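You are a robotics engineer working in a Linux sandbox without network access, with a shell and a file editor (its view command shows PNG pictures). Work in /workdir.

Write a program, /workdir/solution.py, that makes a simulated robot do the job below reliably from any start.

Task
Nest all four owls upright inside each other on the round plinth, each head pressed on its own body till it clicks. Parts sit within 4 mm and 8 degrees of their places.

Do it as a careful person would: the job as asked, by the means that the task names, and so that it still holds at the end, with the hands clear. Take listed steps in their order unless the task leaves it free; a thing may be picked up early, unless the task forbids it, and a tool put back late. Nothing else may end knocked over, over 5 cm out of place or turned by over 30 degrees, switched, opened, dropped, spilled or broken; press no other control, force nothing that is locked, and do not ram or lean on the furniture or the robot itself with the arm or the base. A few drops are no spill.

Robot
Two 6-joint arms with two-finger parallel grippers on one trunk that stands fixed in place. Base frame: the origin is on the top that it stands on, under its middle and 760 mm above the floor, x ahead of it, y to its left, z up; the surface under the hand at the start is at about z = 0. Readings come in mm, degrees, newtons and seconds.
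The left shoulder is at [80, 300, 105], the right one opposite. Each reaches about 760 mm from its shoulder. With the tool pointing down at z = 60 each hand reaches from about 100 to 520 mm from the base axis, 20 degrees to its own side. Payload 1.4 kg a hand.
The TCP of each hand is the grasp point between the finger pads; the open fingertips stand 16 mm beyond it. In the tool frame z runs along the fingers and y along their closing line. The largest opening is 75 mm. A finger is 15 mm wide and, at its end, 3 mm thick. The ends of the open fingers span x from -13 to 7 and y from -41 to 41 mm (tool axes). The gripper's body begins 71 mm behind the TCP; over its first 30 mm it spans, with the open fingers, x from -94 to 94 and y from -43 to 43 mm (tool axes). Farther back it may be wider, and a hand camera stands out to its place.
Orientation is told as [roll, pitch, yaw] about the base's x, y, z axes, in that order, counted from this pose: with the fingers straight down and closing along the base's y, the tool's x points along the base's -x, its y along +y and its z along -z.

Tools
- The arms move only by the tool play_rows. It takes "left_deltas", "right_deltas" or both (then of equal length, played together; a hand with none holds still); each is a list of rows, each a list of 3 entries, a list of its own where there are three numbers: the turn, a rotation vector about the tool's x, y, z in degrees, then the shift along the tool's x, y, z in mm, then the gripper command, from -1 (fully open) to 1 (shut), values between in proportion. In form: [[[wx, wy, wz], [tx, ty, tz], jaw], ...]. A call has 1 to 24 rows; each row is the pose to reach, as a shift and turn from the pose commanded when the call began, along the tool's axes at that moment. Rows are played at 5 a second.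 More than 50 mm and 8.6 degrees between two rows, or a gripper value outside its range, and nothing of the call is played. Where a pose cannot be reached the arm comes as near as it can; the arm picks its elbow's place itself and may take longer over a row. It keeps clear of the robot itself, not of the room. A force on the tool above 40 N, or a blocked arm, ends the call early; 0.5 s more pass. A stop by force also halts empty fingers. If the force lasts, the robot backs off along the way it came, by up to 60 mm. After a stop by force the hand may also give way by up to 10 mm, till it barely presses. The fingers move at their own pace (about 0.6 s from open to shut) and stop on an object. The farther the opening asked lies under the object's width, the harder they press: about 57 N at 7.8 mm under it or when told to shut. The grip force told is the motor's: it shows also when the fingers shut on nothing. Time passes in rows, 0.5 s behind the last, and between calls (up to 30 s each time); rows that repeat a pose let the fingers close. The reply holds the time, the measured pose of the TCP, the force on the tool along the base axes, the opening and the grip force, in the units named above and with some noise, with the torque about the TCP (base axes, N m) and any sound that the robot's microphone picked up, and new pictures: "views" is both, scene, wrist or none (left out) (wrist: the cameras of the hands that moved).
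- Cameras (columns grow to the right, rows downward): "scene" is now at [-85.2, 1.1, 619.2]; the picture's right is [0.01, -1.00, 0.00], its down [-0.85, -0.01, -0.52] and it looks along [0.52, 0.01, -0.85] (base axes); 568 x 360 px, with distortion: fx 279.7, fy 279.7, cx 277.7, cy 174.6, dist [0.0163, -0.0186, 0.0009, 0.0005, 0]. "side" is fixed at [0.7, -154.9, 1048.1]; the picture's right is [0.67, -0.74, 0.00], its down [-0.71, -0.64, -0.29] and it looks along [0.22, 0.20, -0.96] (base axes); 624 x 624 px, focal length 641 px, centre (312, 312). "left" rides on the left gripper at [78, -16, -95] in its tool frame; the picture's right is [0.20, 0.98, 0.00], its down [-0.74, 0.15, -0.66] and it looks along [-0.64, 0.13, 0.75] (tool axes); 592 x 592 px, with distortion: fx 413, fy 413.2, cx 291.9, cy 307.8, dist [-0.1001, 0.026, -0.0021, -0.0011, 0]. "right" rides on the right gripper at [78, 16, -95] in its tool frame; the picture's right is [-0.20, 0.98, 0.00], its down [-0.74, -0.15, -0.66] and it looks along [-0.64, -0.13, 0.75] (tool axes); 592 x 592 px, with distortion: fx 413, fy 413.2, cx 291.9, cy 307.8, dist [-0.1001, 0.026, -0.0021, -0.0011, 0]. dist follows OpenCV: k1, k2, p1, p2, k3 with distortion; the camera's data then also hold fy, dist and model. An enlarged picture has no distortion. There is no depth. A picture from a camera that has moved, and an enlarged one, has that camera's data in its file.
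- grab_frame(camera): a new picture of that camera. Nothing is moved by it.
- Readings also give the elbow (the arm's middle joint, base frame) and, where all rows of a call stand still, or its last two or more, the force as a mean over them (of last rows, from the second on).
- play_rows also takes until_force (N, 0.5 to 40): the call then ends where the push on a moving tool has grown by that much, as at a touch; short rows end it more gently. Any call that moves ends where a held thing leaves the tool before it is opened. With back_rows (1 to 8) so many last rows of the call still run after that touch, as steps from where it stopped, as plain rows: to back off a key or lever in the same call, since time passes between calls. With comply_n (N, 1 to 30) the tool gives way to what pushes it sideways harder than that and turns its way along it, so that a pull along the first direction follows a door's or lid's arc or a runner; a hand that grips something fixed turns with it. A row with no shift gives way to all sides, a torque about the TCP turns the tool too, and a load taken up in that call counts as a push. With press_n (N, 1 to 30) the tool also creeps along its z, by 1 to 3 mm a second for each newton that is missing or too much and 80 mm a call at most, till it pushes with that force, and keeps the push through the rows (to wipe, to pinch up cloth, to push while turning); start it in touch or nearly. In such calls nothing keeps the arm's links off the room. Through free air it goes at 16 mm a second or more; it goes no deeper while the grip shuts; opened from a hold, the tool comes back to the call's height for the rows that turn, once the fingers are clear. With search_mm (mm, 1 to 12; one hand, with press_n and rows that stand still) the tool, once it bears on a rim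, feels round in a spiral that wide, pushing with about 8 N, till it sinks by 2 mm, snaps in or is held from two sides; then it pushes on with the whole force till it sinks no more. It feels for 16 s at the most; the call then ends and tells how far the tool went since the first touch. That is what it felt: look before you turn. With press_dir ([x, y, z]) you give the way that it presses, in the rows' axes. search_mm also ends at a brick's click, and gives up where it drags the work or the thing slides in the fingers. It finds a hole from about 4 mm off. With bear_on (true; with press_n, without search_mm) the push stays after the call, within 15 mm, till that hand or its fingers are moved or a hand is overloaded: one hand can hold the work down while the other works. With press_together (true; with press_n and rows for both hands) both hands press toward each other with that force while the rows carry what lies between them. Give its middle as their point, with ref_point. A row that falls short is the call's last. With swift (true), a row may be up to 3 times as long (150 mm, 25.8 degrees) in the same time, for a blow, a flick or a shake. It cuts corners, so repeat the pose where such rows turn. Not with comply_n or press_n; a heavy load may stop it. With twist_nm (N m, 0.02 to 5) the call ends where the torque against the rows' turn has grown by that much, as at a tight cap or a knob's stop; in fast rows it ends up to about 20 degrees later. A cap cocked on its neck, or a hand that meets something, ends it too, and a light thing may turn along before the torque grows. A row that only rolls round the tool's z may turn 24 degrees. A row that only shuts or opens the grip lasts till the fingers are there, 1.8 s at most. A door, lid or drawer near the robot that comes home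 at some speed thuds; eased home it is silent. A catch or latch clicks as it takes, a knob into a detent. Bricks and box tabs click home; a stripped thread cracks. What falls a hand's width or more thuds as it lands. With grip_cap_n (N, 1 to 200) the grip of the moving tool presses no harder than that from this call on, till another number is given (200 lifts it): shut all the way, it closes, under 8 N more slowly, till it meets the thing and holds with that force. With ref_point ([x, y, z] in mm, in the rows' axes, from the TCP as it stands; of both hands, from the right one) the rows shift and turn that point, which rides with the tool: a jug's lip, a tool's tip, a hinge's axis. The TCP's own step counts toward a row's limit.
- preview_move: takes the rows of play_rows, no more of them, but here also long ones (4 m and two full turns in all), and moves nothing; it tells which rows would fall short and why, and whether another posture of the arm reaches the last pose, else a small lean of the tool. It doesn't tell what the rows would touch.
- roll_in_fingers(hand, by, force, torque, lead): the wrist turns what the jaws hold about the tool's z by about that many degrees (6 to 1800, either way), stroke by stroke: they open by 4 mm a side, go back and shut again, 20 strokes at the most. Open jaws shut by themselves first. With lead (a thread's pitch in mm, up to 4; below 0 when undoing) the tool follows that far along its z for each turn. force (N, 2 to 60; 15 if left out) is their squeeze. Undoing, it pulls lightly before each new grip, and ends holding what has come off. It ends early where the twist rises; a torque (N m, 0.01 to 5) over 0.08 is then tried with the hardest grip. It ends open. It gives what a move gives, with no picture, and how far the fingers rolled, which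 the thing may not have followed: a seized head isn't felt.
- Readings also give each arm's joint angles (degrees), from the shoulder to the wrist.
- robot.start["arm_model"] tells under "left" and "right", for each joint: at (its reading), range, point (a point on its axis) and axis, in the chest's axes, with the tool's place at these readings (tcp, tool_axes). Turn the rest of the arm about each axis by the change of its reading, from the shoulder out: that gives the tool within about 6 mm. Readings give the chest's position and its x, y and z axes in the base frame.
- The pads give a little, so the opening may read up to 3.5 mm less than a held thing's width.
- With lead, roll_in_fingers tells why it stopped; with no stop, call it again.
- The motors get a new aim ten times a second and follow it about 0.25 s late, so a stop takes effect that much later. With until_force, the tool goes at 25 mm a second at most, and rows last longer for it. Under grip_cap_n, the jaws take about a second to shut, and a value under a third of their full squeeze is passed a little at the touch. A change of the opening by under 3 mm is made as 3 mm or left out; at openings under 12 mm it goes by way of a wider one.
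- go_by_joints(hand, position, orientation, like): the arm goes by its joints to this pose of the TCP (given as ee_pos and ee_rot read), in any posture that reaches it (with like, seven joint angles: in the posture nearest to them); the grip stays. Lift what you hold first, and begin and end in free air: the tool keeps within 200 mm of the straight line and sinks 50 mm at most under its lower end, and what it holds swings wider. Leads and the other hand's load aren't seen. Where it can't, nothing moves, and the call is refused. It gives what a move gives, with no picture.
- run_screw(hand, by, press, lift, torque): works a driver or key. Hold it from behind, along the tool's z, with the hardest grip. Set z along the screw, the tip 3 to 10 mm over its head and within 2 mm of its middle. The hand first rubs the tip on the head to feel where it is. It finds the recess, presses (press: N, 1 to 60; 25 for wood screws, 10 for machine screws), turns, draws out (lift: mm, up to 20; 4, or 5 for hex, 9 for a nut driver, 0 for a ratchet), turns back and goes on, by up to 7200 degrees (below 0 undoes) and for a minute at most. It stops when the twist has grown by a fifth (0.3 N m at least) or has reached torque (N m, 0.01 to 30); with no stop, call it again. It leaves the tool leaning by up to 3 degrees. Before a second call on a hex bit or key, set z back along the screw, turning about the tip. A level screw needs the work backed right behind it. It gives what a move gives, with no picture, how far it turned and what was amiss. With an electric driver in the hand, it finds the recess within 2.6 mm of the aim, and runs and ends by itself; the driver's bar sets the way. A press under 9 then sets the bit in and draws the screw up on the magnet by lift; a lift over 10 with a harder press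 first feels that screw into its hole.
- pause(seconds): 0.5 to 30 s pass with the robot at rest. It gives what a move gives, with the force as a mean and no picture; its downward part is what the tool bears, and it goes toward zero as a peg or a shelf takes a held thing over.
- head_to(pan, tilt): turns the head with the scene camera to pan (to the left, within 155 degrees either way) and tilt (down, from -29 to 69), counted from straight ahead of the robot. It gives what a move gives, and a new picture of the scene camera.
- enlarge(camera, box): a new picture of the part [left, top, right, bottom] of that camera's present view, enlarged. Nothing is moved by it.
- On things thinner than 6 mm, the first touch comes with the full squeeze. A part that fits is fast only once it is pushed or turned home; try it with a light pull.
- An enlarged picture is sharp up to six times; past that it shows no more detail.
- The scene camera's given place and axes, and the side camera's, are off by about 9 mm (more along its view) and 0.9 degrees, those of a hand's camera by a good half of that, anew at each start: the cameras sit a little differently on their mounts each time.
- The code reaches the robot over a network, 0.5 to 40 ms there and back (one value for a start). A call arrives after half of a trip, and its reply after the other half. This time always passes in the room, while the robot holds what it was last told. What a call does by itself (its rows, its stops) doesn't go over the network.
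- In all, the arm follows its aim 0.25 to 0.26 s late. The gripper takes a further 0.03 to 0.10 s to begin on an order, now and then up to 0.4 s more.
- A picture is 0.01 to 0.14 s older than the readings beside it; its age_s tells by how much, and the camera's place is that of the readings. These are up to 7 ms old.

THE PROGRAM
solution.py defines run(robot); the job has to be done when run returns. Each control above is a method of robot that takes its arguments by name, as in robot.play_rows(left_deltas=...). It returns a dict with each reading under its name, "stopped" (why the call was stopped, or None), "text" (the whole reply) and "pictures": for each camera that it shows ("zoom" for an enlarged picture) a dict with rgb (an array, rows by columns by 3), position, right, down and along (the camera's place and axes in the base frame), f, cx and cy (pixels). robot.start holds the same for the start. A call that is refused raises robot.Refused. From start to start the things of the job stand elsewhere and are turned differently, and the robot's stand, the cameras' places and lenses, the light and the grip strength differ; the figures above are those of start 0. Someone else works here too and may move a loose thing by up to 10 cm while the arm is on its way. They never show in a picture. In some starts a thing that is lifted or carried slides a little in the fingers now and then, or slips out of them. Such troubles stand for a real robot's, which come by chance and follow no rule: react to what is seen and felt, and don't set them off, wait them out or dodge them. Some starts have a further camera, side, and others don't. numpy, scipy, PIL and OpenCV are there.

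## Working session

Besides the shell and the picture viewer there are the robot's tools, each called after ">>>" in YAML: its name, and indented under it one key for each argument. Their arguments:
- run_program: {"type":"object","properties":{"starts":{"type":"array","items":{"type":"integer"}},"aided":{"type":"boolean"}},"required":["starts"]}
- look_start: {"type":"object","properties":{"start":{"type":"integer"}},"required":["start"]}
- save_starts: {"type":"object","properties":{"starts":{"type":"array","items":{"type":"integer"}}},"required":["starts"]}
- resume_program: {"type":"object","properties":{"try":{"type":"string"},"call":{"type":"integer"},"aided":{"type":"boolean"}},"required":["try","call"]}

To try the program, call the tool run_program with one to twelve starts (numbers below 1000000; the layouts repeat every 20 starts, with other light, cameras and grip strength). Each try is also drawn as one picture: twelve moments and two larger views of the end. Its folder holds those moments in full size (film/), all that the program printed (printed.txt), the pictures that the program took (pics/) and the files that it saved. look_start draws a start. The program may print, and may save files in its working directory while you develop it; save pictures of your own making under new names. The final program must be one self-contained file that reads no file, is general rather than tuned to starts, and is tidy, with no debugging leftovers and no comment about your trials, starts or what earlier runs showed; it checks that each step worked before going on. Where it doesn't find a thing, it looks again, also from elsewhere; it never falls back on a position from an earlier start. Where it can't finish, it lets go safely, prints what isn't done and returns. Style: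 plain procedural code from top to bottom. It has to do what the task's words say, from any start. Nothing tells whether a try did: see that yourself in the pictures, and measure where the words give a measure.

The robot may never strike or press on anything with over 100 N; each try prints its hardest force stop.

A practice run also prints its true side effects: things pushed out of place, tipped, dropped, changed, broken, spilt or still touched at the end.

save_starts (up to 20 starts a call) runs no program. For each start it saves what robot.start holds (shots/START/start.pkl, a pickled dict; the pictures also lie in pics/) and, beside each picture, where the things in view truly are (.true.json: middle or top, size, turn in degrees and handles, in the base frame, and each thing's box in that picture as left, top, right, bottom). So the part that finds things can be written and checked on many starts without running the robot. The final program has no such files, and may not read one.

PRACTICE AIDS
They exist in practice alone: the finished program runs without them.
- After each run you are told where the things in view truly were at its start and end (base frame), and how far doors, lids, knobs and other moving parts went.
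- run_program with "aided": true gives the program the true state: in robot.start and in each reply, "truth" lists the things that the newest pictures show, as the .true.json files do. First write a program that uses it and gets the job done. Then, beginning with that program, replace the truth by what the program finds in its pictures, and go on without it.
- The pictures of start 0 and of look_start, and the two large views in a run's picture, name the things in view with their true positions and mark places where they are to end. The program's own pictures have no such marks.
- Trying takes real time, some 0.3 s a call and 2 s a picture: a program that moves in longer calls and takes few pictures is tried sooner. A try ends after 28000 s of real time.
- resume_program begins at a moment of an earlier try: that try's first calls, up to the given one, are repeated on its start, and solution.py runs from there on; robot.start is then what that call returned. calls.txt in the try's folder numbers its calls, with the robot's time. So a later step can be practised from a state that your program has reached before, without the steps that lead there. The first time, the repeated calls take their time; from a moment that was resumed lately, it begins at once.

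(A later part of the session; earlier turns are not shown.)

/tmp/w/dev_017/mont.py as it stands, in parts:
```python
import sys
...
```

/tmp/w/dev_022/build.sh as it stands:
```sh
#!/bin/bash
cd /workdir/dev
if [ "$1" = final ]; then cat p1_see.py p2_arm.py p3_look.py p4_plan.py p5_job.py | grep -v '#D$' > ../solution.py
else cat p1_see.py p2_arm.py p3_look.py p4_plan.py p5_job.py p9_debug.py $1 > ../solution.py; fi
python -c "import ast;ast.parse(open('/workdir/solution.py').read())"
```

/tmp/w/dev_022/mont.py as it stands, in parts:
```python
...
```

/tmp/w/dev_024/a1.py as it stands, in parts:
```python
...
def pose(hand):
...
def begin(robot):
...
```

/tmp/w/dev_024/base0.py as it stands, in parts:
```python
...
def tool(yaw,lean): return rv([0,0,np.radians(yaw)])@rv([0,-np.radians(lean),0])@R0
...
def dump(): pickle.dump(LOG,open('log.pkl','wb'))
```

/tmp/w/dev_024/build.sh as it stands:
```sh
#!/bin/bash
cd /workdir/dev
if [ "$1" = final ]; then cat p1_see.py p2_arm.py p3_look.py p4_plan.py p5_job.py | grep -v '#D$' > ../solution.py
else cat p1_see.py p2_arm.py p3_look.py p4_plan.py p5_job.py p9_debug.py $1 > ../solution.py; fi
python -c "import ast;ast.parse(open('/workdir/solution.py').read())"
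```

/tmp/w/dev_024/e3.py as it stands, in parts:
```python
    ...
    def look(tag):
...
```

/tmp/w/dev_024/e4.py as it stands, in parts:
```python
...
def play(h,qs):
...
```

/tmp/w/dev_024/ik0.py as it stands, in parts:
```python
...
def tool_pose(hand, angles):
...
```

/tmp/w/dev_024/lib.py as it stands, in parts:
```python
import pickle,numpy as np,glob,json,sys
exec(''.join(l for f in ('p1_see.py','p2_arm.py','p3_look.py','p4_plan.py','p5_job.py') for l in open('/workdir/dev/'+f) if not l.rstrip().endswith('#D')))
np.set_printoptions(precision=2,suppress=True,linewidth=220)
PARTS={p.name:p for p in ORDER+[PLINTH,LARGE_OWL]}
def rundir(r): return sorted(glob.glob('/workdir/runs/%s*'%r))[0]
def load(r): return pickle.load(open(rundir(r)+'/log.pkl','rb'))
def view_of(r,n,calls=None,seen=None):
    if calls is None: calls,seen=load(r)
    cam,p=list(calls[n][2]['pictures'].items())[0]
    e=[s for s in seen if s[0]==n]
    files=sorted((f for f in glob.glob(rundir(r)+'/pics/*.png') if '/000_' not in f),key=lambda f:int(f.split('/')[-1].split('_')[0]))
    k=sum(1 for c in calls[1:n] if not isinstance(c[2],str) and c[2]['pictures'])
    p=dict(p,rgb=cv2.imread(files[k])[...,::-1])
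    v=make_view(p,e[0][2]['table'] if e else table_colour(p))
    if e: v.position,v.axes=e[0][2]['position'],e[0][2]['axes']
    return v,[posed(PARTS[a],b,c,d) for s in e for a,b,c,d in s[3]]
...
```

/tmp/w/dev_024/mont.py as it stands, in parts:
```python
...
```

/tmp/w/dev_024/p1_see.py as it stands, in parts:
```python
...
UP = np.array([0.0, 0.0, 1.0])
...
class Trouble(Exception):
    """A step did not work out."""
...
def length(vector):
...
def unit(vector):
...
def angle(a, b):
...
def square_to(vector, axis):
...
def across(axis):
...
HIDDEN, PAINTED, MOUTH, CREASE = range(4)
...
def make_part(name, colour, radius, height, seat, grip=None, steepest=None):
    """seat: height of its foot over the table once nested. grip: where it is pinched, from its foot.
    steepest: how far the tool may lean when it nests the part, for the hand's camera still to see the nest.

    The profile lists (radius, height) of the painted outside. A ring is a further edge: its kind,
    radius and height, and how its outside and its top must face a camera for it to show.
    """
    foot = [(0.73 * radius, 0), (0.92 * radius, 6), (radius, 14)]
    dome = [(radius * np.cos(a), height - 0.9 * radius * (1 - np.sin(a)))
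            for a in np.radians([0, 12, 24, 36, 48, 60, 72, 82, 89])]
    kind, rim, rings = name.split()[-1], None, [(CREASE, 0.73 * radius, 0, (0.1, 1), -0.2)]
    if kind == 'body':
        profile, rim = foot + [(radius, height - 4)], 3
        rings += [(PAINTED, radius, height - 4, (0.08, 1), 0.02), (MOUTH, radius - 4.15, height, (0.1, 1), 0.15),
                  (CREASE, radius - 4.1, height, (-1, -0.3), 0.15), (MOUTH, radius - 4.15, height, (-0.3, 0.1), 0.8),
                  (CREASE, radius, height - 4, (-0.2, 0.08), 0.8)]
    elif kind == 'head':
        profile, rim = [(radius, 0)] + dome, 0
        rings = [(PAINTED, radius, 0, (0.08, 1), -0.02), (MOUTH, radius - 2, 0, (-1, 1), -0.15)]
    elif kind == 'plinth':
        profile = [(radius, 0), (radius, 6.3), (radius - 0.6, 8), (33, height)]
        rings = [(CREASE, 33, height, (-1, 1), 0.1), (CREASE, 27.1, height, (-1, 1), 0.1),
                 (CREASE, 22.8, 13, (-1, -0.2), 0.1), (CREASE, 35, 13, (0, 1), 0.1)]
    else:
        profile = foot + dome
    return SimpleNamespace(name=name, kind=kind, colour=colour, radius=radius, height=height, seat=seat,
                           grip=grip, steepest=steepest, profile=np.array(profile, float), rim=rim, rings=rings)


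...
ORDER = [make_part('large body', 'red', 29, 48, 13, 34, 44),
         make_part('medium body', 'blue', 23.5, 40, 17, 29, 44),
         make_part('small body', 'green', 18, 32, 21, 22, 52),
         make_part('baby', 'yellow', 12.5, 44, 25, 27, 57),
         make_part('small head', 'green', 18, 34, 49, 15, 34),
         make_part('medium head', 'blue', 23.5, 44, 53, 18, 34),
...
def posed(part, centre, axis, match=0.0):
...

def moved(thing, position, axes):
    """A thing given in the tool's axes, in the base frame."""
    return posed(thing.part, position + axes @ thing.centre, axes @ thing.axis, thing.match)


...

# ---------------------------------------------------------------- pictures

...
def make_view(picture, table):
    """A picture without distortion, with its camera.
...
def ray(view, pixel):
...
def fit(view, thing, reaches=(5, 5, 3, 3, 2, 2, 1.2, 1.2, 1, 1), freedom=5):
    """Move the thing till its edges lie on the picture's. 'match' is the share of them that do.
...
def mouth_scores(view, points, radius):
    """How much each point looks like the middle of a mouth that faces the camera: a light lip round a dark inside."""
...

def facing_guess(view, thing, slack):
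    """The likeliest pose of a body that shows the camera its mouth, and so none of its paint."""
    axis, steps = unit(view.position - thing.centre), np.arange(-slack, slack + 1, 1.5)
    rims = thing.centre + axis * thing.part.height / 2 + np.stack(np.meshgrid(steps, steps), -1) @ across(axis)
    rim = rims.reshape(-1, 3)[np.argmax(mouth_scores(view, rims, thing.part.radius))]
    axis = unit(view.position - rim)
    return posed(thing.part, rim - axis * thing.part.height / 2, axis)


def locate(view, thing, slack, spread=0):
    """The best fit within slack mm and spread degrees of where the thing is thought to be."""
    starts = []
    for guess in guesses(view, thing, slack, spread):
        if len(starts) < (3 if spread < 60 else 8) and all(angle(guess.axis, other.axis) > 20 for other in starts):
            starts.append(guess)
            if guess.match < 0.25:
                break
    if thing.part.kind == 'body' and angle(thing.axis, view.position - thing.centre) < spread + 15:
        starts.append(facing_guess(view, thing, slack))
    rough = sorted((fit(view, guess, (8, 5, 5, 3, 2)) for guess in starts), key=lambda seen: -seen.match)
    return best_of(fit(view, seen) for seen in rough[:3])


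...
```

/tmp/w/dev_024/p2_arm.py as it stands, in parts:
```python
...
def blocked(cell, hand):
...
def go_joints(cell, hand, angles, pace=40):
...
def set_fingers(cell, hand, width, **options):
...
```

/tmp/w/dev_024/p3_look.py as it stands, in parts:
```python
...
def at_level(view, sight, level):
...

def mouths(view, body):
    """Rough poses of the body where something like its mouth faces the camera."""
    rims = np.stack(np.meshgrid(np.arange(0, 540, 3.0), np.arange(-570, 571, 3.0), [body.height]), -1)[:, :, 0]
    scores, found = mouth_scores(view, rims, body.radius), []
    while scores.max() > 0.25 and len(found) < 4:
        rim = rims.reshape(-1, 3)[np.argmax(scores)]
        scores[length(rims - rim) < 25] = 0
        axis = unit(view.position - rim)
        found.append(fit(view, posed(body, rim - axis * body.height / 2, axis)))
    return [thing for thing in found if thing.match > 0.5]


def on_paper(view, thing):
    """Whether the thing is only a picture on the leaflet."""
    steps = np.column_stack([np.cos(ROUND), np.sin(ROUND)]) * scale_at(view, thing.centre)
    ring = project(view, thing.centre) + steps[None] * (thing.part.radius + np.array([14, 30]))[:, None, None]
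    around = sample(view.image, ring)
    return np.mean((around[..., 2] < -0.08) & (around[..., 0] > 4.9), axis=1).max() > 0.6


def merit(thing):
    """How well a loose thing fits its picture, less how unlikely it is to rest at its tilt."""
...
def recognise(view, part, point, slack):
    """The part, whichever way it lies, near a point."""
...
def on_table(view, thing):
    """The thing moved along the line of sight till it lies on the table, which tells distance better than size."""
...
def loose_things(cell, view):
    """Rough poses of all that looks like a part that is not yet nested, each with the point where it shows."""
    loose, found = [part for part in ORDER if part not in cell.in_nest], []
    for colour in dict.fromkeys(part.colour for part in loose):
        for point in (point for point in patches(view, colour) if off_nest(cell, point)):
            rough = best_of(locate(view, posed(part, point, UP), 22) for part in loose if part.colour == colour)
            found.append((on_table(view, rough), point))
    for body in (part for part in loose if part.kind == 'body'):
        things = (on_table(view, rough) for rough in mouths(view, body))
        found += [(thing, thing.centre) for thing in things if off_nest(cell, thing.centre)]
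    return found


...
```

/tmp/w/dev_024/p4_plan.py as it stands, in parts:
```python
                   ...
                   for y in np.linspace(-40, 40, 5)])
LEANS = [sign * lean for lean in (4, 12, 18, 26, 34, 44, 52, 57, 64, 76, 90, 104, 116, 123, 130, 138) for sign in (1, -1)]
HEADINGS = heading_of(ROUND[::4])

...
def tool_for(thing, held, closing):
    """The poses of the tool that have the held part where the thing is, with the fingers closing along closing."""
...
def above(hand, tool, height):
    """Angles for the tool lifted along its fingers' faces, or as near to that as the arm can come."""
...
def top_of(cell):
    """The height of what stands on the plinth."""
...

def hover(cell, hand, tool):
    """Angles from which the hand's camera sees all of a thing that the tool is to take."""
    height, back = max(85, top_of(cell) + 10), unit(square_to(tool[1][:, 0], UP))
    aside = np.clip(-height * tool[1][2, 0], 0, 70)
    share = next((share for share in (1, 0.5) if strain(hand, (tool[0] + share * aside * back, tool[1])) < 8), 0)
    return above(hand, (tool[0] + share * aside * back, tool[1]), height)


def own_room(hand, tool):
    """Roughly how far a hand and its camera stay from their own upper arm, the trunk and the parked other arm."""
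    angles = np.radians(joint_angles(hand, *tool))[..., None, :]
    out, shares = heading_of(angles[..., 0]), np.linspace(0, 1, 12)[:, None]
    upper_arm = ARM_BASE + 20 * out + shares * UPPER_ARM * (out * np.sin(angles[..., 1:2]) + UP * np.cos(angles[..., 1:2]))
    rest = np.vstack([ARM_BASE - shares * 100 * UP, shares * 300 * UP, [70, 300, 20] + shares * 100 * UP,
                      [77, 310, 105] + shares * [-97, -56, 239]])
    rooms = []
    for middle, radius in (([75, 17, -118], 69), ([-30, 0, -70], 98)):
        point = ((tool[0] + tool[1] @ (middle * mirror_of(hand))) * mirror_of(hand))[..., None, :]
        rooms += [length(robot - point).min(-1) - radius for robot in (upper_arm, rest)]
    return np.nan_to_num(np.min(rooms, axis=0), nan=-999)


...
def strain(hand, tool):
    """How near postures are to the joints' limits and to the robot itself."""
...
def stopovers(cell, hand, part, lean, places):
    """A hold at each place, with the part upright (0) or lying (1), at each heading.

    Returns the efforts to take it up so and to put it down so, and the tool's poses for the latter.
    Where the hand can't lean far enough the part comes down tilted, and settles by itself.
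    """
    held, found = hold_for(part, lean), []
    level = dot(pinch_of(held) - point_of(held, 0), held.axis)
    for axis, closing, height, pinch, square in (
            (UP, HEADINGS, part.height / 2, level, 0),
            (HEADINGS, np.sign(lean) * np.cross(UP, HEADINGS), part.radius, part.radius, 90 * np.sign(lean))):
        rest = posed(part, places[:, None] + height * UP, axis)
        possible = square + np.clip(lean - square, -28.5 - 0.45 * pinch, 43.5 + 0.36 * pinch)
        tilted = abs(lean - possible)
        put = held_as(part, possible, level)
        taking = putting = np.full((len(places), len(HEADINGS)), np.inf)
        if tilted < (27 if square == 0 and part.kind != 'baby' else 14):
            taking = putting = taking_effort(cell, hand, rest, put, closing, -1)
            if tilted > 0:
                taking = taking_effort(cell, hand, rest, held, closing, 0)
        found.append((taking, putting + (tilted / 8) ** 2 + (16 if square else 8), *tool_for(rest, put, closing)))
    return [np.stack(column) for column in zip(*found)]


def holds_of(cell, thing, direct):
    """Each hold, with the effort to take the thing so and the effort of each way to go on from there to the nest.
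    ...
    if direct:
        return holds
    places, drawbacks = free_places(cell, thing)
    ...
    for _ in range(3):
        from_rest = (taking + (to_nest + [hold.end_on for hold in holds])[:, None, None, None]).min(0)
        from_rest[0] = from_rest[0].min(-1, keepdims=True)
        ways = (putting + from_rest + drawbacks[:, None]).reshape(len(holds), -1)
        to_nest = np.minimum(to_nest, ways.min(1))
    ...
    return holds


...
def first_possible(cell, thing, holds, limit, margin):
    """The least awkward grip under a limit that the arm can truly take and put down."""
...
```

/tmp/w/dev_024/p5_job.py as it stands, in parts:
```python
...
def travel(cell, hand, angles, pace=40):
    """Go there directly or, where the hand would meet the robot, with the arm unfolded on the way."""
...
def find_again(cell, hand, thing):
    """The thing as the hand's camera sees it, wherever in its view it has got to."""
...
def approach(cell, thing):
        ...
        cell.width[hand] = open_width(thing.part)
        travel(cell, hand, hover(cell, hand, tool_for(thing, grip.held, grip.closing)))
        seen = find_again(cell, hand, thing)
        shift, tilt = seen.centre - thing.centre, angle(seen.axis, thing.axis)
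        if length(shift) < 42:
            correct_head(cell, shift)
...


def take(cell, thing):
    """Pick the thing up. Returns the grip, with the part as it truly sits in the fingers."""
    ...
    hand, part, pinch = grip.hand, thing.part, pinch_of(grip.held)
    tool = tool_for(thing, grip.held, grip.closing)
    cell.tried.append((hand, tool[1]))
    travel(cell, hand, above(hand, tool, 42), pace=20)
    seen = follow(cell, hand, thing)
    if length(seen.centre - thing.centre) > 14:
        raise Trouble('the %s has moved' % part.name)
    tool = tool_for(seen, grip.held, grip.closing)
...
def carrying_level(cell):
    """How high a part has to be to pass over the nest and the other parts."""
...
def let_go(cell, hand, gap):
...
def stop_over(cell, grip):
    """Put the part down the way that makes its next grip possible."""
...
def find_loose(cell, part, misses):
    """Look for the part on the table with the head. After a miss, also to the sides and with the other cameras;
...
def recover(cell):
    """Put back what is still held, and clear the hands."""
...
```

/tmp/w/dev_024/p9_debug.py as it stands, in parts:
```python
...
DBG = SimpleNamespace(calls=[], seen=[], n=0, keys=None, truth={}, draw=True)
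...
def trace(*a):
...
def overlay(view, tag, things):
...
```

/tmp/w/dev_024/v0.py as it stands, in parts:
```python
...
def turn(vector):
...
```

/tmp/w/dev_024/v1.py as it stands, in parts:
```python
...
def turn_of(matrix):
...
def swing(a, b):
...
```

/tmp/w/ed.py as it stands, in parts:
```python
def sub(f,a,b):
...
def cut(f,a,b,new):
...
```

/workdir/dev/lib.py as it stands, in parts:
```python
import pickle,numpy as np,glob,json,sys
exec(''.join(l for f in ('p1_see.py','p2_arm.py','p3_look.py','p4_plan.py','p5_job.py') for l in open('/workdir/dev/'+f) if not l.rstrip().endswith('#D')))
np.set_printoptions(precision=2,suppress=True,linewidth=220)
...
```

```bash
cd /workdir/dev; python - <<'E'
exec(open('/tmp/w/ed.py').read())
sub('p1_see.py',"""        rings = [(PAINTED, radius, 0, (0.08, 1), -0.02), (MOUTH, radius - 2, 0, (-1, 1), -0.15)]
""","""        rings = [(PAINTED, radius, 0, (0.08, 1), -0.02), (MOUTH, radius - 2, 0, (-1, 1), -0.15),
                 (CREASE, radius, 0, (-1, 0.08), -0.8)]
""")
cut('p1_see.py','def facing_guess(','def locate(','''def mouth_way(thing):
    return thing.axis if thing.part.kind == 'body' else -thing.axis


def facing(view, part, rim):
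    """The part with the middle of its mouth at rim, turned to the camera."""
    way = unit(view.position - rim)
    return posed(part, rim - way * part.height / 2, way if part.kind == 'body' else -way)


def facing_guesses(view, thing, slack):
    """The likeliest poses, at a few distances, of a part that shows the camera its mouth and so none of its paint."""
    sight, steps = thing.centre - view.position, np.arange(-slack, slack + 1, 1.5)
    grid = np.stack(np.meshgrid(steps, steps), -1) @ across(unit(sight)) - unit(sight) * thing.part.height / 2
    layers = [thing.centre + share * sight + grid for share in (-0.06, -0.03, 0, 0.03)]
    return [facing(view, thing.part, rims.reshape(-1, 3)[np.argmax(mouth_scores(view, rims, thing.part.radius))])
            for rims in layers]


''')
sub('p1_see.py',"""    if thing.part.kind == 'body' and angle(thing.axis, view.position - thing.centre) < spread + 15:
        starts.append(facing_guess(view, thing, slack))
""","""    if thing.part.rim is not None and angle(mouth_way(thing), view.position - thing.centre) < spread + 15:
        starts += facing_guesses(view, thing, slack)
""")
cut('p3_look.py','def mouths(','def on_paper(','''def mouths(view, part):
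    """Rough poses of the part where something like its mouth faces the camera."""
    rims = np.stack(np.meshgrid(np.arange(0, 540, 3.0), np.arange(-570, 571, 3.0), [part.height]), -1)[:, :, 0]
    scores, found = mouth_scores(view, rims, part.radius), []
    while scores.max() > 0.25 and len(found) < 4:
        rim = rims.reshape(-1, 3)[np.argmax(scores)]
        scores[length(rims - rim) < 25] = 0
        found.append(fit(view, facing(view, part, rim)))
    return [thing for thing in found if thing.match > 0.5]


''')
sub('p3_look.py',"""    for body in (part for part in loose if part.kind == 'body'):
        things = (on_table(view, rough) for rough in mouths(view, body))
""","""    for part in (part for part in loose if part.rim is not None):
        things = (on_table(view, rough) for rough in mouths(view, part))
""")
E
cat > /tmp/w/t_spot.py <<'E'
import sys,os,time
src=sys.argv[1]
exec(open('/workdir/dev/lib.py').read().replace("'/workdir/dev/'",repr(src+'/')))
out={}
for d in sorted(glob.glob('/workdir/runs/02[1-4]_*')):
    r=os.path.basename(d)
    try: calls,seen=pickle.load(open(d+'/log.pkl','rb'))
    except Exception as e: continue
    files=sorted((f for f in glob.glob(d+'/pics/*.png') if '/000_' not in f),key=lambda f:int(f.split('/')[-1].split('_')[0]))
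    idx=np.cumsum([0]+[int(not isinstance(c[2],str) and bool(c[2]['pictures'])) for c in calls[1:]])
    done=set()
    for n,tag,cam,ts in seen:
        if not tag.startswith('spot') or ts[0][0]=='plinth' or calls[n][1].get('camera')!='scene': continue
        name,c,a,m=ts[0]; part=PARTS[name]
        p=dict(list(calls[n][2]['pictures'].values())[0],rgb=cv2.imread(files[idx[n-1]])[...,::-1])
        v=make_view(p,cam['table']); v.position,v.axes=cam['position'],cam['axes']
        point=at_level(v,ray(v,np.array(v.free.shape[::-1])/2),25)
        truth=[(t['name'].replace('owl ','').replace(' owl',''),t) for t in calls[n][2].get('truth',[]) if 'owl' in t['name'] and 'board' not in t['name']]
        near=[(k,t) for k,t in truth if length(np.array(t['centre'][:2])-point[:2])<45 and k in PARTS and PARTS[k].colour==part.colour]
        k,t=near[0] if near else ('none',{'tilt':0,'centre':point})
        key=(name,k,tuple(np.round(np.array(t['centre'])/15)))
        if key in done or k=='none' and m<0.45: continue
        done.add(key)
        if k==name and t['tilt']<3 and m>0.8 and angle(a,v.position-c)>22 and len(done)%3: continue
        s=recognise(v,part,point,25)
        rival=next((o for o in ORDER if o.colour==part.colour and o.kind=='head'!=part.kind),None)
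        out[r,n]=(name,k,t['tilt'],angle(s.axis,UP),merit(s),merit(recognise(v,rival,point,25)) if rival else 0)
pickle.dump(out,open(sys.argv[2],'wb')); print(len(out))
E
(OMP_NUM_THREADS=1 python /tmp/w/t_spot.py /tmp/w/dev_024 /tmp/w/spot_old.pkl &  OMP_NUM_THREADS=1 python /tmp/w/t_spot.py /workdir/dev /tmp/w/spot_new.pkl; wait)
cat > /tmp/w/t_cmp.py <<'E'
import pickle,sys
a,b=(pickle.load(open(f,'rb')) for f in sys.argv[1:3])
for k in a:
    o,n=a[k],b[k]; right=o[0]==o[1]
    bad=lambda x:(abs(x[2]-x[3])>14 or x[4]<0.65 or x[4]-x[5]<0.15) if right else (x[4]>0.55 and x[4]-x[5]>0)
    if bad(o) or bad(n) or abs(o[4]-n[4])>0.1: print(*k,o[0],'IS' if right else 'is '+o[1],'tilt',o[2],'| old %.0f %.2f %.2f'%o[3:],'BAD'*bool(bad(o)),'| new %.0f %.2f %.2f'%n[3:],'BAD'*bool(bad(n)))
E
python /tmp/w/t_cmp.py /tmp/w/spot_old.pkl /tmp/w/spot_new.pkl
```

```text
121
121
021_start16 154 small body IS tilt 80 | old 80 0.77 0.75 BAD | new 80 0.77 0.75 BAD
022_start7 291 small head is none tilt 0 | old 2 0.93 0.00 BAD | new 2 0.93 0.00 BAD
022_start7 485 large head is none tilt 0 | old 3 0.83 0.00 BAD | new 3 0.83 0.00 BAD
023_start11 61 medium body IS tilt 19 | old 27 0.64 0.05 BAD | new 19 0.73 0.48 
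023_start17 263 small body is none tilt 0 | old 0 0.87 0.47 BAD | new 0 0.87 0.47 BAD
023_start17 442 small head IS tilt 160 | old 160 0.60 0.00 BAD | new 160 0.60 0.00 BAD
023_start17 453 small head is none tilt 0 | old 167 0.79 0.00 BAD | new 167 0.79 0.00 BAD
024_start18 158 small body IS tilt 180 | old 177 0.50 0.70 BAD | new 177 0.50 0.70 BAD
024_start19 15 large body is none tilt 0 | old 1 0.85 0.50 BAD | new 1 0.85 0.50 BAD
024_start19 225 small body IS tilt 0 | old 85 0.28 0.37 BAD | new 85 0.28 0.37 BAD
024_start19 650 small head IS tilt 164 | old 159 0.53 0.00 BAD | new 159 0.53 0.00 BAD
```

```bash
cd /workdir/runs; python ../dev/mont.py /tmp/w/m.png 4 0.55 021_start16/v154.jpg 023_start11/v061.jpg 023_start17/v442.jpg 024_start18/v158.jpg 024_start19/v225.jpg 024_start19/v650.jpg 022_start7/v485.jpg 023_start17/v263.jpg; python /tmp/w/tr.py 024_start18 150 200 | head -30
```

```text
158    spot far 0.99 paper 0 small body [410.3 -191.3 20.5] [-0.06 0.00 -1.00] m 0.56
158    lead -0.09
159    spot far 0.97 paper 0 small body [235.9 169 33.6] [0.08 0.05 -1.00] m 0.69
159    lead -0.29
164    inspect seated 0 foot 21 off [0.85 0.30] tilt 0 m 0.22 0.98 base [290.9 -48.1 31.9] [0.07 -0.00]
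164    loose seated 0 foot 21 off [0.85 0.30] tilt 0 m 0.22 0.98 base [290.9 -48.1 31.9] [0.07 -0.00]
172    spot far 1.03 paper 0 small body [419.6 -202.5 -0.6] [-0.01 0.02 -1.00] m 0.81
172    lead 0.06
173    spot far 0.97 paper 0 small body [228.9 163.5 32.8] [0.08 0.04 -1.00] m 0.68
173    lead -0.33
174   thing small body [405 -197 16] tilt 179 m 0.81 true [425, -194, 16] 180
176 grip right cost 0.3 + 30.7 lean -138 q [17 -1 138 2 90 2] [20 9 134 54 57 60] stopover [180 -120 18.4] [-0.69 0.69 -0.20]
179    again small body [421.7 -191.3 0.7] [-0.08 0.05 -1.00] m 0.86
183    follow small body [424.8 -193.1 5.7] [-0.07 0.06 -1.00] m 0.96
188    follow small body [426.5 -192.9 5.8] [-0.06 0.06 -1.00] m 0.97
191 pinch miss [0.1 0.3 1.5]
194    follow small body [426.3 -198.6 86.8] [-0.08 0.06 -1.00] m 0.87
194 held [-1.8 -0 9.3] [0.66 -0.02 0.75] open 35.00
```

View /tmp/w/m.png

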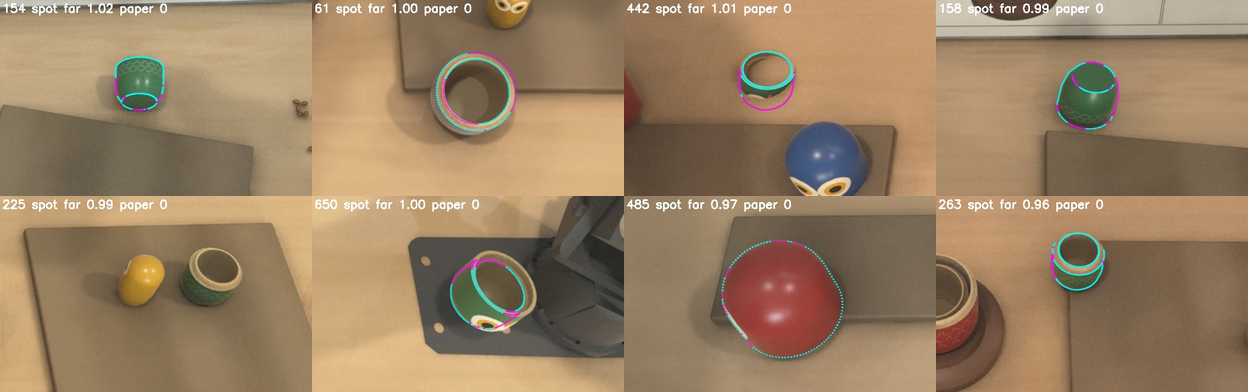

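```bash
cd /workdir/dev; python - <<'E'
exec(open('/tmp/w/ed.py').read())
sub('p4_plan.py',"""LEANS = [sign * lean for lean in (4, 12, 18, 26, 34, 44, 52, 57, 64, 76, 90, 104, 116, 123, 130, 138) for sign in (1, -1)]
""","""LEANS = [sign * lean for lean in (4, 12, 18, 26, 34, 44, 52, 57, 64, 76, 90, 104, 116, 123, 130, 138, 150, 162, 174)
         for sign in (1, -1)]
""")
cut('p4_plan.py','def hover(','def own_room(','''def hover(cell, hand, tool):
    """Angles from which the hand's camera sees all of a thing that the tool is to take.

    A tool that leans far forward has to stand back for that, or else more upright.
    """
    height, lean = max(85, top_of(cell) + 10), max(-tool[1][2, 0], 0)
    back = min(height * lean, 70) * unit(square_to(tool[1][:, 0], UP))
    upright = turn_of(swing(tool[1][:, 2], -UP)) * (lean > 0.5)
    options = [(tool[0] + far * back, turn(share * upright) @ tool[1]) for far, share in ((1, 0), (0.5, 0.3), (0, 0.6))]
    return above(hand, next((option for option in options if strain(hand, option) < 8), tool), height)


''')
sub('p4_plan.py','''"""A hold at each place, with the part upright (0) or lying (1), at each heading.''','''"""A hold at each place, with the part upright (0), upside down (1) or lying (2), at each heading.''')
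sub('p4_plan.py',"""            (UP, HEADINGS, part.height / 2, level, 0),
""","""            (UP, HEADINGS, part.height / 2, level, 0),
            (-UP, HEADINGS, part.height / 2, part.height - level, 180 * np.sign(lean)),
""")
sub('p4_plan.py',"""        from_rest[0] = from_rest[0].min(-1, keepdims=True)
""","""        from_rest[:2] = from_rest[:2].min(-1, keepdims=True)
""")
sub('p5_job.py',"""        seen = find_again(cell, hand, thing)
        shift""","""        cell.trying = hand, tool_for(thing, grip.held, grip.closing)[1]
        seen = find_again(cell, hand, thing)
        shift""")
E
grep -n "tried\|trying" p*.py
```

```text
p3_look.py:11:                           ground=None, holding=None, clicked=False, tried=[])
p4_plan.py:158:    for other, failed in cell.tried:
p5_job.py:109:        cell.trying = hand, tool_for(thing, grip.held, grip.closing)[1]
p5_job.py:128:    cell.tried.append((hand, tool[1]))
p5_job.py:497:    thing, put, misses, cell.clicked, cell.tried = None, False, 0, False, []
p5_job.py:506:                cell.tried.pop()
```

```bash
cd /workdir/dev; python - <<'E'
exec(open('/tmp/w/ed.py').read())
sub('p5_job.py',"""        travel(cell, hand, hover(cell, hand, tool_for(thing, grip.held, grip.closing)))
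        cell.trying = hand, tool_for(thing, grip.held, grip.closing)[1]
        seen = find_again(cell, hand, thing)
""","""        tool = tool_for(thing, grip.held, grip.closing)
        cell.tried.append((hand, tool[1]))
        travel(cell, hand, hover(cell, hand, tool))
        seen = find_again(cell, hand, thing)
        cell.tried.pop()
""")
sub('p5_job.py',"length(seen.centre - thing.centre) > 14:","length(seen.centre - thing.centre) > 18:")
E
cat > /tmp/w/x_lie.py <<'E'


def real_run(robot):
    global choose_grip, let_down
    cell = begin(robot)
    DBG.k = 0
    def lying_grip(cell, thing):
        holds = [h for h in holds_of(cell, thing, False) if abs(h.lean) in (44, 52, 57, 123, 130, 138)]
        for h in holds:
            n = (len(h.onward) - 24) // 3
            h.onward[:24 + 2 * n] = np.inf
            h.taking += 6 * (abs(h.lean) < 90)
        grip = first_possible(cell, thing, holds, np.inf, 7)
        if not grip: raise Trouble('no grip')
        return grip
    def down(cell, hand, angles):
        tool = tool_pose(hand, angles)
        travel(cell, hand, above(hand, tool, carrying_level(cell)), pace=30)
        for height in (45, 18):
            go_joints(cell, hand, above(hand, tool, height), pace=18)
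        soft = DBG.k % 2
        for height in range(13, -26, -5):
            go_joints(cell, hand, above(hand, tool, height))
            if pose(cell, hand)[0][2] - tool_pose(hand, cell.aim[hand])[0][2] > 8 or blocked(cell, hand):
                break
        def peek(tag):
            cell.read = cell.robot.grab_frame(camera=hand) if 0 else cell.read
            view = look(cell, hand, [pose(cell, hand)[0]], 60)
            t = DBG.truth.get(cell.part.name); overlay(view, tag, [])
            trace('PEEK', tag, t['centre'], t['tilt'], pose(cell, hand)[0], cell.read[hand + '_wrist_force'], cell.read[hand + '_grasp_force'])
        peek('touch')
        if soft:
            set_fingers(cell, hand, 0, grip_cap_n=3)
            play(cell, hand, [cell.aim[hand]] * 3)
            peek('soft')
        let_go(cell, hand, 9)
        peek('open')
        tool = pose(cell, hand)
        for height in (20, 50):
            go_joints(cell, hand, above(hand, tool, height), pace=15)
        peek('up')
    choose_grip, let_down = lying_grip, down
    for part in ORDER[:3:-1]:
        cell.part = part
        for k in range(4):
            DBG.k += 1
            try:
                cell.tried = []
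                thing = find_loose(cell, part, 0) or find_loose(cell, part, 1)
                if not thing: break
                grip = take(cell, thing)
                stop_over(cell, grip)
            except (Trouble, cell.robot.Refused) as trouble:
                trace('TROUBLE', trouble); recover(cell)
        find_loose(cell, part, 0)
    recover(cell)
E
./build.sh /tmp/w/x_lie.py; timeout 200 python /tmp/w/grips.py
```

```text
large body [ 220. -410.   32.] [0. 0. 1.] | r -1.3 lean 12 [-35 -18 135  51  92  10] direct 0.1s
medium body [ 180. -285.   28.] [0. 0. 1.] | r -0.4 lean 4 [  0 -28 142  62  92  29] direct 0.1s
small body [ 272. -287.   24.] [0. 0. 1.] | r -1.0 lean 12 [  3 -12 134  47  91   3] direct 0.1s
baby [ 199. -185.   12.] [0. 1. 0.] | l 4.9 lean -76 [ 74  55  47  64  86 -16] [49 33 85 48 91  4] [341. -21.  13.] [-0.71  0.71 -0.  ] 1.4s
large head [210. 180.  31.] [0. 0. 1.] | l 0.1 lean 12 [ 38 -17 138  47  92   8] direct 0.0s
medium head [185. -30.  30.] [0. 0. 1.] | l 0.1 lean 18 [ 69  13 110  39  88  -6] direct 0.1s
small head [146.  63.  25.] [0. 0. 1.] | l -0.2 lean 18 [ 71  -8 133  38  93  10] direct 0.1s
medium body [ 155. -230.   26.] [-0.8  0.   0.6] | l 7.5 lean 44 [ 91  35  91  14 110 -54] direct 0.1s
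large body [ 204. -233.   24.] [-0. -0. -1.] | l 1.2 lean -138 [ 72  37  83  19  78 -13] [29 49 72 73 50 69] [340. -20.  29.] [-0.7  -0.7  -0.11] 1.1s
baby [ 150. -222.   12.] [-0.6  0.8 -0. ] | r 2.1 lean 57 [ 88   7 140  63 110 -34] direct 0.1s
baby [380. -20.  12.] [ 1.  0. -0.] | r 1.2 lean 104 [40 36 79 56 97 40] [45 27 94 45 90  0] [341. -19.  12.] [0.71 0.71 0.  ] 1.4s
baby [380. -20.  12.] [ 0.  1. -0.] | l 7.7 lean -44 [ 34  23 109  15  51 -44] [29 48 73 71 53 70] [340. -20.  22.] [-0.06 -0.06  1.  ] 1.5s
baby [380. -20.  12.] [-1.  0. -0.] | r 7.3 lean -52 [ 50  19 112  20 120  42] [ 8 40 88 69 55 62] [ 380. -120.   22.] [-0.11  0.2   0.97] 1.4s
baby [380. -20.  12.] [-0. -1. -0.] | r 8.1 lean -44 [ 29  20 114  18  49 -50] [ 8 40 88 69 55 62] [ 380. -120.   22.] [-0.04  0.08  1.  ] 1.5s
large head [300. 100.  29.] [ 1.  0. -0.] | l 1.9 lean 64 [20 36 93 72 54  7] [ 45  15 124  -7  79 -10] [360. -40.  27.] [ 0.13 -0.22  0.97] 1.6s
large head [300. 100.  29.] [ 0.  1. -0.] | l 8.4 lean 57 [ 14  13 125  46  52 107] [ 45  15 124  -7  79 -10] [361. -41.  27.] [ 0.06 -0.11  0.99] 1.5s
large head [300. 100.  29.] [-1.  0. -0.] | l 7.3 lean -44 [ 54  -7 141  13 128  42] [15 40 88 72 59 54] [339.  99.  27.] [-0.1  -0.1   0.99] 1.5s
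large head [300. 100.  29.] [-0. -1. -0.] | l 1.2 lean 64 [ 57  33  93  71 117 -26] [ 45  15 124  -7  79 -10] [360. -40.  27.] [ 0.13 -0.22  0.97] 1.4s
large head [330.  60.  27.] [-0. -0. -1.] | l 4.0 lean 138 [ 65  37  92  68 129 -64] [ 45 -14 149  -3  90   0] [300.  60.  29.] [ 0.71 -0.71 -0.  ] 1.7s
small head [330.  60.  17.] [-0. -0. -1.] | l 1.8 lean -130 [ 52  -2 140  -2 117  26] [ 11  32 101  60  56  67] [340. 100.  18.] [-0.5  -0.86 -0.06] 1.6s
small body [330.  60.  16.] [-0. -0. -1.] | l 2.4 lean 150 [ 60  40  84  72 116 -57] [ 51  29 104  -2  83  -6] [ 380. -120.   18.] [ 0.49 -0.85 -0.17] 1.4s
```

>>> run_program:
  starts: [3,5,10]
  aided: true

```text
start 3: the program ran to its end; ended at 757 s after 642 calls; force stops 0; side effects: none; picture: runs/025_start3/film.png
truly, at the start (base frame, mm): large owl body middle [318.0, -263.0, 32.0], turned -21.0 degrees; medium owl body middle [221.0, -150.0, 28.0], turned -111.0 degrees; small owl body middle [325.0, -187.0, 24.0], turned 84.0 degrees; baby owl middle [130.0, -215.0, 12.0], turned -70.0 degrees; large owl head middle [187.0, 240.0, 35.0], turned -90.0 degrees; medium owl head middle [187.0, 87.0, 30.0], turned -90.0 degrees; small owl head middle [201.0, 176.0, 25.0], turned -99.0 degrees; milk jug middle [395.0, 355.0, 50.0], turned -170.0 degrees; leaflet middle [554.0, -252.0, 133.0], turned -93.0 degrees; teapot lid middle [549.0, 233.0, 129.0], turned 110.0 degrees; teapot middle [550.0, 230.0, 59.0], turned 110.0 degrees; owl body board middle [256.0, -225.0, 4.0], turned -84.0 degrees; kettle middle [457.0, 503.0, 114.0], turned 165.0 degrees; kettle base middle [487.0, 495.0, 12.0], turned 165.0 degrees; owl head board middle [187.0, 165.0, 4.0], turned -90.0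 degrees; sugar bowl lid middle [480.0, 30.0, 76.0], turned 90.0 degrees
truly, at the end (base frame, mm): large owl body middle [318.0, -263.0, 32.0], turned -21.0 degrees; medium owl body middle [221.0, -150.0, 28.0], turned -111.0 degrees; small owl body middle [325.0, -187.0, 24.0], turned 84.0 degrees; baby owl middle [130.0, -215.0, 12.0], turned -70.0 degrees; large owl head middle [349.0, 175.0, 27.0], turned 146.0 degrees; medium owl head middle [56.0, -89.0, 3.0], turned -178.0 degrees; small owl head middle [268.0, 253.0, 18.0], turned -28.0 degrees; kettle lid middle [484.0, 496.0, 215.0], turned to -0.0 degrees (shut 0.0, open 82.0); water jug middle [240.0, 570.0, 105.0], turned 110.0 degrees; kettle middle [457.0, 503.0, 114.0], turned 165.0 degrees; milk jug middle [397.0, 356.0, 50.0], turned -165.0 degrees; poetry book middle [300.0, -560.0, 33.0], turned 85.0 degrees; travel book middle [300.0, -560.0, 12.0], turned 98.0 degrees; owl body board middle [256.0, -225.0, 4.0], turned -84.0 degrees; kettle switch middle [459.0, 603.0, 38.0], turned to 0.0 degrees (shut 0.0, open 14.0); teapot lid middle [549.0, 233.0, 129.0], turned 110.0 degrees
truly, parts that move: kettle lid turns from 0 (shut) to 82 (open) degrees: -0 at the start, -0 to -0 on the way, -0 at the end; kettle switch turns from 0 (shut) to 14 (open) degrees: 0 at the start, 0 to 0 on the way, 0 at the end

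start 5: the program ran to its end; ended at 867 s after 796 calls; force stops 0; side effects: none; picture: runs/025_start5/film.png
truly, at the start (base frame, mm): large owl body middle [329.0, -316.0, 32.0], turned 113.0 degrees; medium owl body middle [238.0, -216.0, 28.0], turned 85.0 degrees; small owl body middle [356.0, -213.0, 24.0], turned -113.0 degrees; baby owl middle [249.0, -312.0, 30.0], turned -23.0 degrees; large owl head middle [250.0, 267.0, 35.0], turned 38.0 degrees; medium owl head middle [249.0, 100.0, 30.0], turned 76.0 degrees; small owl head middle [227.0, 173.0, 25.0], turned 47.0 degrees; milk jug middle [445.0, 355.0, 50.0], turned -170.0 degrees; owl body board middle [303.0, -222.0, 4.0], turned -90.0 degrees; leaflet middle [594.0, -251.0, 133.0], turned -85.0 degrees; teapot lid middle [599.0, 233.0, 129.0], turned 110.0 degrees; teapot middle [600.0, 230.0, 59.0], turned 110.0 degrees; owl head board middle [239.0, 167.0, 4.0], turned -91.0 degrees; kettle middle [507.0, 503.0, 114.0], turned 165.0 degrees; kettle base middle [537.0, 495.0, 12.0], turned 165.0 degrees; poetry book middle [350.0, -560.0, 33.0], turned 85.0 degrees
truly, at the end (base frame, mm): large owl body middle [329.0, -316.0, 32.0], turned 113.0 degrees; medium owl body middle [175.0, -106.0, 24.0], turned 0.0 degrees; small owl body middle [356.0, -213.0, 24.0], turned -113.0 degrees; baby owl middle [249.0, -312.0, 30.0], turned -23.0 degrees; large owl head middle [346.0, 190.0, 27.0], turned -93.0 degrees; medium owl head middle [358.0, 240.0, 23.0], turned 128.0 degrees; small owl head middle [121.0, 181.0, -15.0], turned 10.0 degrees; water jug middle [290.0, 570.0, 105.0], turned 110.0 degrees; kettle lid middle [534.0, 496.0, 215.0], turned to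 -0.0 degrees (shut 0.0, open 82.0); kettle middle [507.0, 503.0, 114.0], turned 165.0 degrees; poetry book middle [350.0, -560.0, 33.0], turned 85.0 degrees; milk jug middle [454.0, 354.0, 50.0], turned -166.0 degrees; travel book middle [350.0, -560.0, 12.0], turned 98.0 degrees; owl body board middle [303.0, -222.0, 4.0], turned -90.0 degrees; owl head board middle [284.0, 179.0, 4.0], turned -72.0 degrees; kettle switch middle [509.0, 603.0, 38.0], turned to 0.0 degrees (shut 0.0, open 14.0)
truly, parts that move: kettle lid turns from 0 (shut) to 82 (open) degrees: -0 at the start, -0 to -0 on the way, -0 at the end; kettle switch turns from 0 (shut) to 14 (open) degrees: 0 at the start, 0 to 0 on the way, 0 at the end

start 10: the program ran to its end; ended at 953 s after 863 calls; force stops 0; side effects: none; picture: runs/025_start10/film.png
truly, at the start (base frame, mm): large owl body middle [337.0, -407.0, 30.0], turned -45.0 degrees; medium owl body middle [181.0, -318.0, 28.0], turned -164.0 degrees; small owl body middle [311.0, -241.0, 18.0], turned -163.0 degrees; baby owl middle [196.0, -405.0, 30.0], turned -139.0 degrees; large owl head middle [192.0, 131.0, 35.0], turned -110.0 degrees; medium owl head middle [183.0, -34.0, 30.0], turned -83.0 degrees; small owl head middle [164.0, 21.0, 25.0], turned -72.0 degrees; milk jug middle [395.0, 255.0, 50.0], turned -170.0 degrees; poetry book middle [300.0, -660.0, 33.0], turned 85.0 degrees; travel book middle [300.0, -660.0, 12.0], turned 98.0 degrees; teapot lid middle [549.0, 133.0, 129.0], turned 110.0 degrees; kettle middle [457.0, 403.0, 114.0], turned 165.0 degrees; teapot middle [550.0, 130.0, 59.0], turned 110.0 degrees; kettle lid middle [484.0, 396.0, 215.0], turned to -0.0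 degrees (shut 0.0, open 82.0); kettle base middle [487.0, 395.0, 12.0], turned 165.0 degrees; water jug middle [240.0, 470.0, 105.0], turned 110.0 degrees
truly, at the end (base frame, mm): large owl body middle [337.0, -407.0, 30.0], turned -45.0 degrees; medium owl body middle [181.0, -318.0, 28.0], turned -164.0 degrees; small owl body middle [378.0, -156.0, 18.0], turned -153.0 degrees; baby owl middle [196.0, -405.0, 30.0], turned -139.0 degrees; large owl head middle [264.0, 136.0, 28.0], turned 146.0 degrees; medium owl head middle [235.0, 13.0, -18.0], turned 39.0 degrees; small owl head middle [373.0, 79.0, -12.0], turned 116.0 degrees; kettle lid middle [484.0, 396.0, 215.0], turned to -0.0 degrees (shut 0.0, open 82.0); water jug middle [240.0, 470.0, 105.0], turned 110.0 degrees; kettle middle [457.0, 403.0, 114.0], turned 165.0 degrees; owl body board middle [250.0, -367.0, 4.0], turned -88.0 degrees; kettle switch middle [459.0, 503.0, 38.0], turned to 0.0 degrees (shut 0.0, open 14.0); milk jug middle [399.0, 259.0, 50.0], turned -178.0 degrees; poetry book middle [300.0, -660.0, 33.0], turned 85.0 degrees; leaflet middle [568.0, -354.0, 133.0], turned -87.0 degrees; kettle base middle [487.0, 395.0, 12.0], turned 165.0 degrees
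truly, parts that move: kettle lid turns from 0 (shut) to 82 (open) degrees: -0 at the start, -0 to -0 on the way, -0 at the end; kettle switch turns from 0 (shut) to 14 (open) degrees: 0 at the start, 0 to 0 on the way, 0 at the end
```

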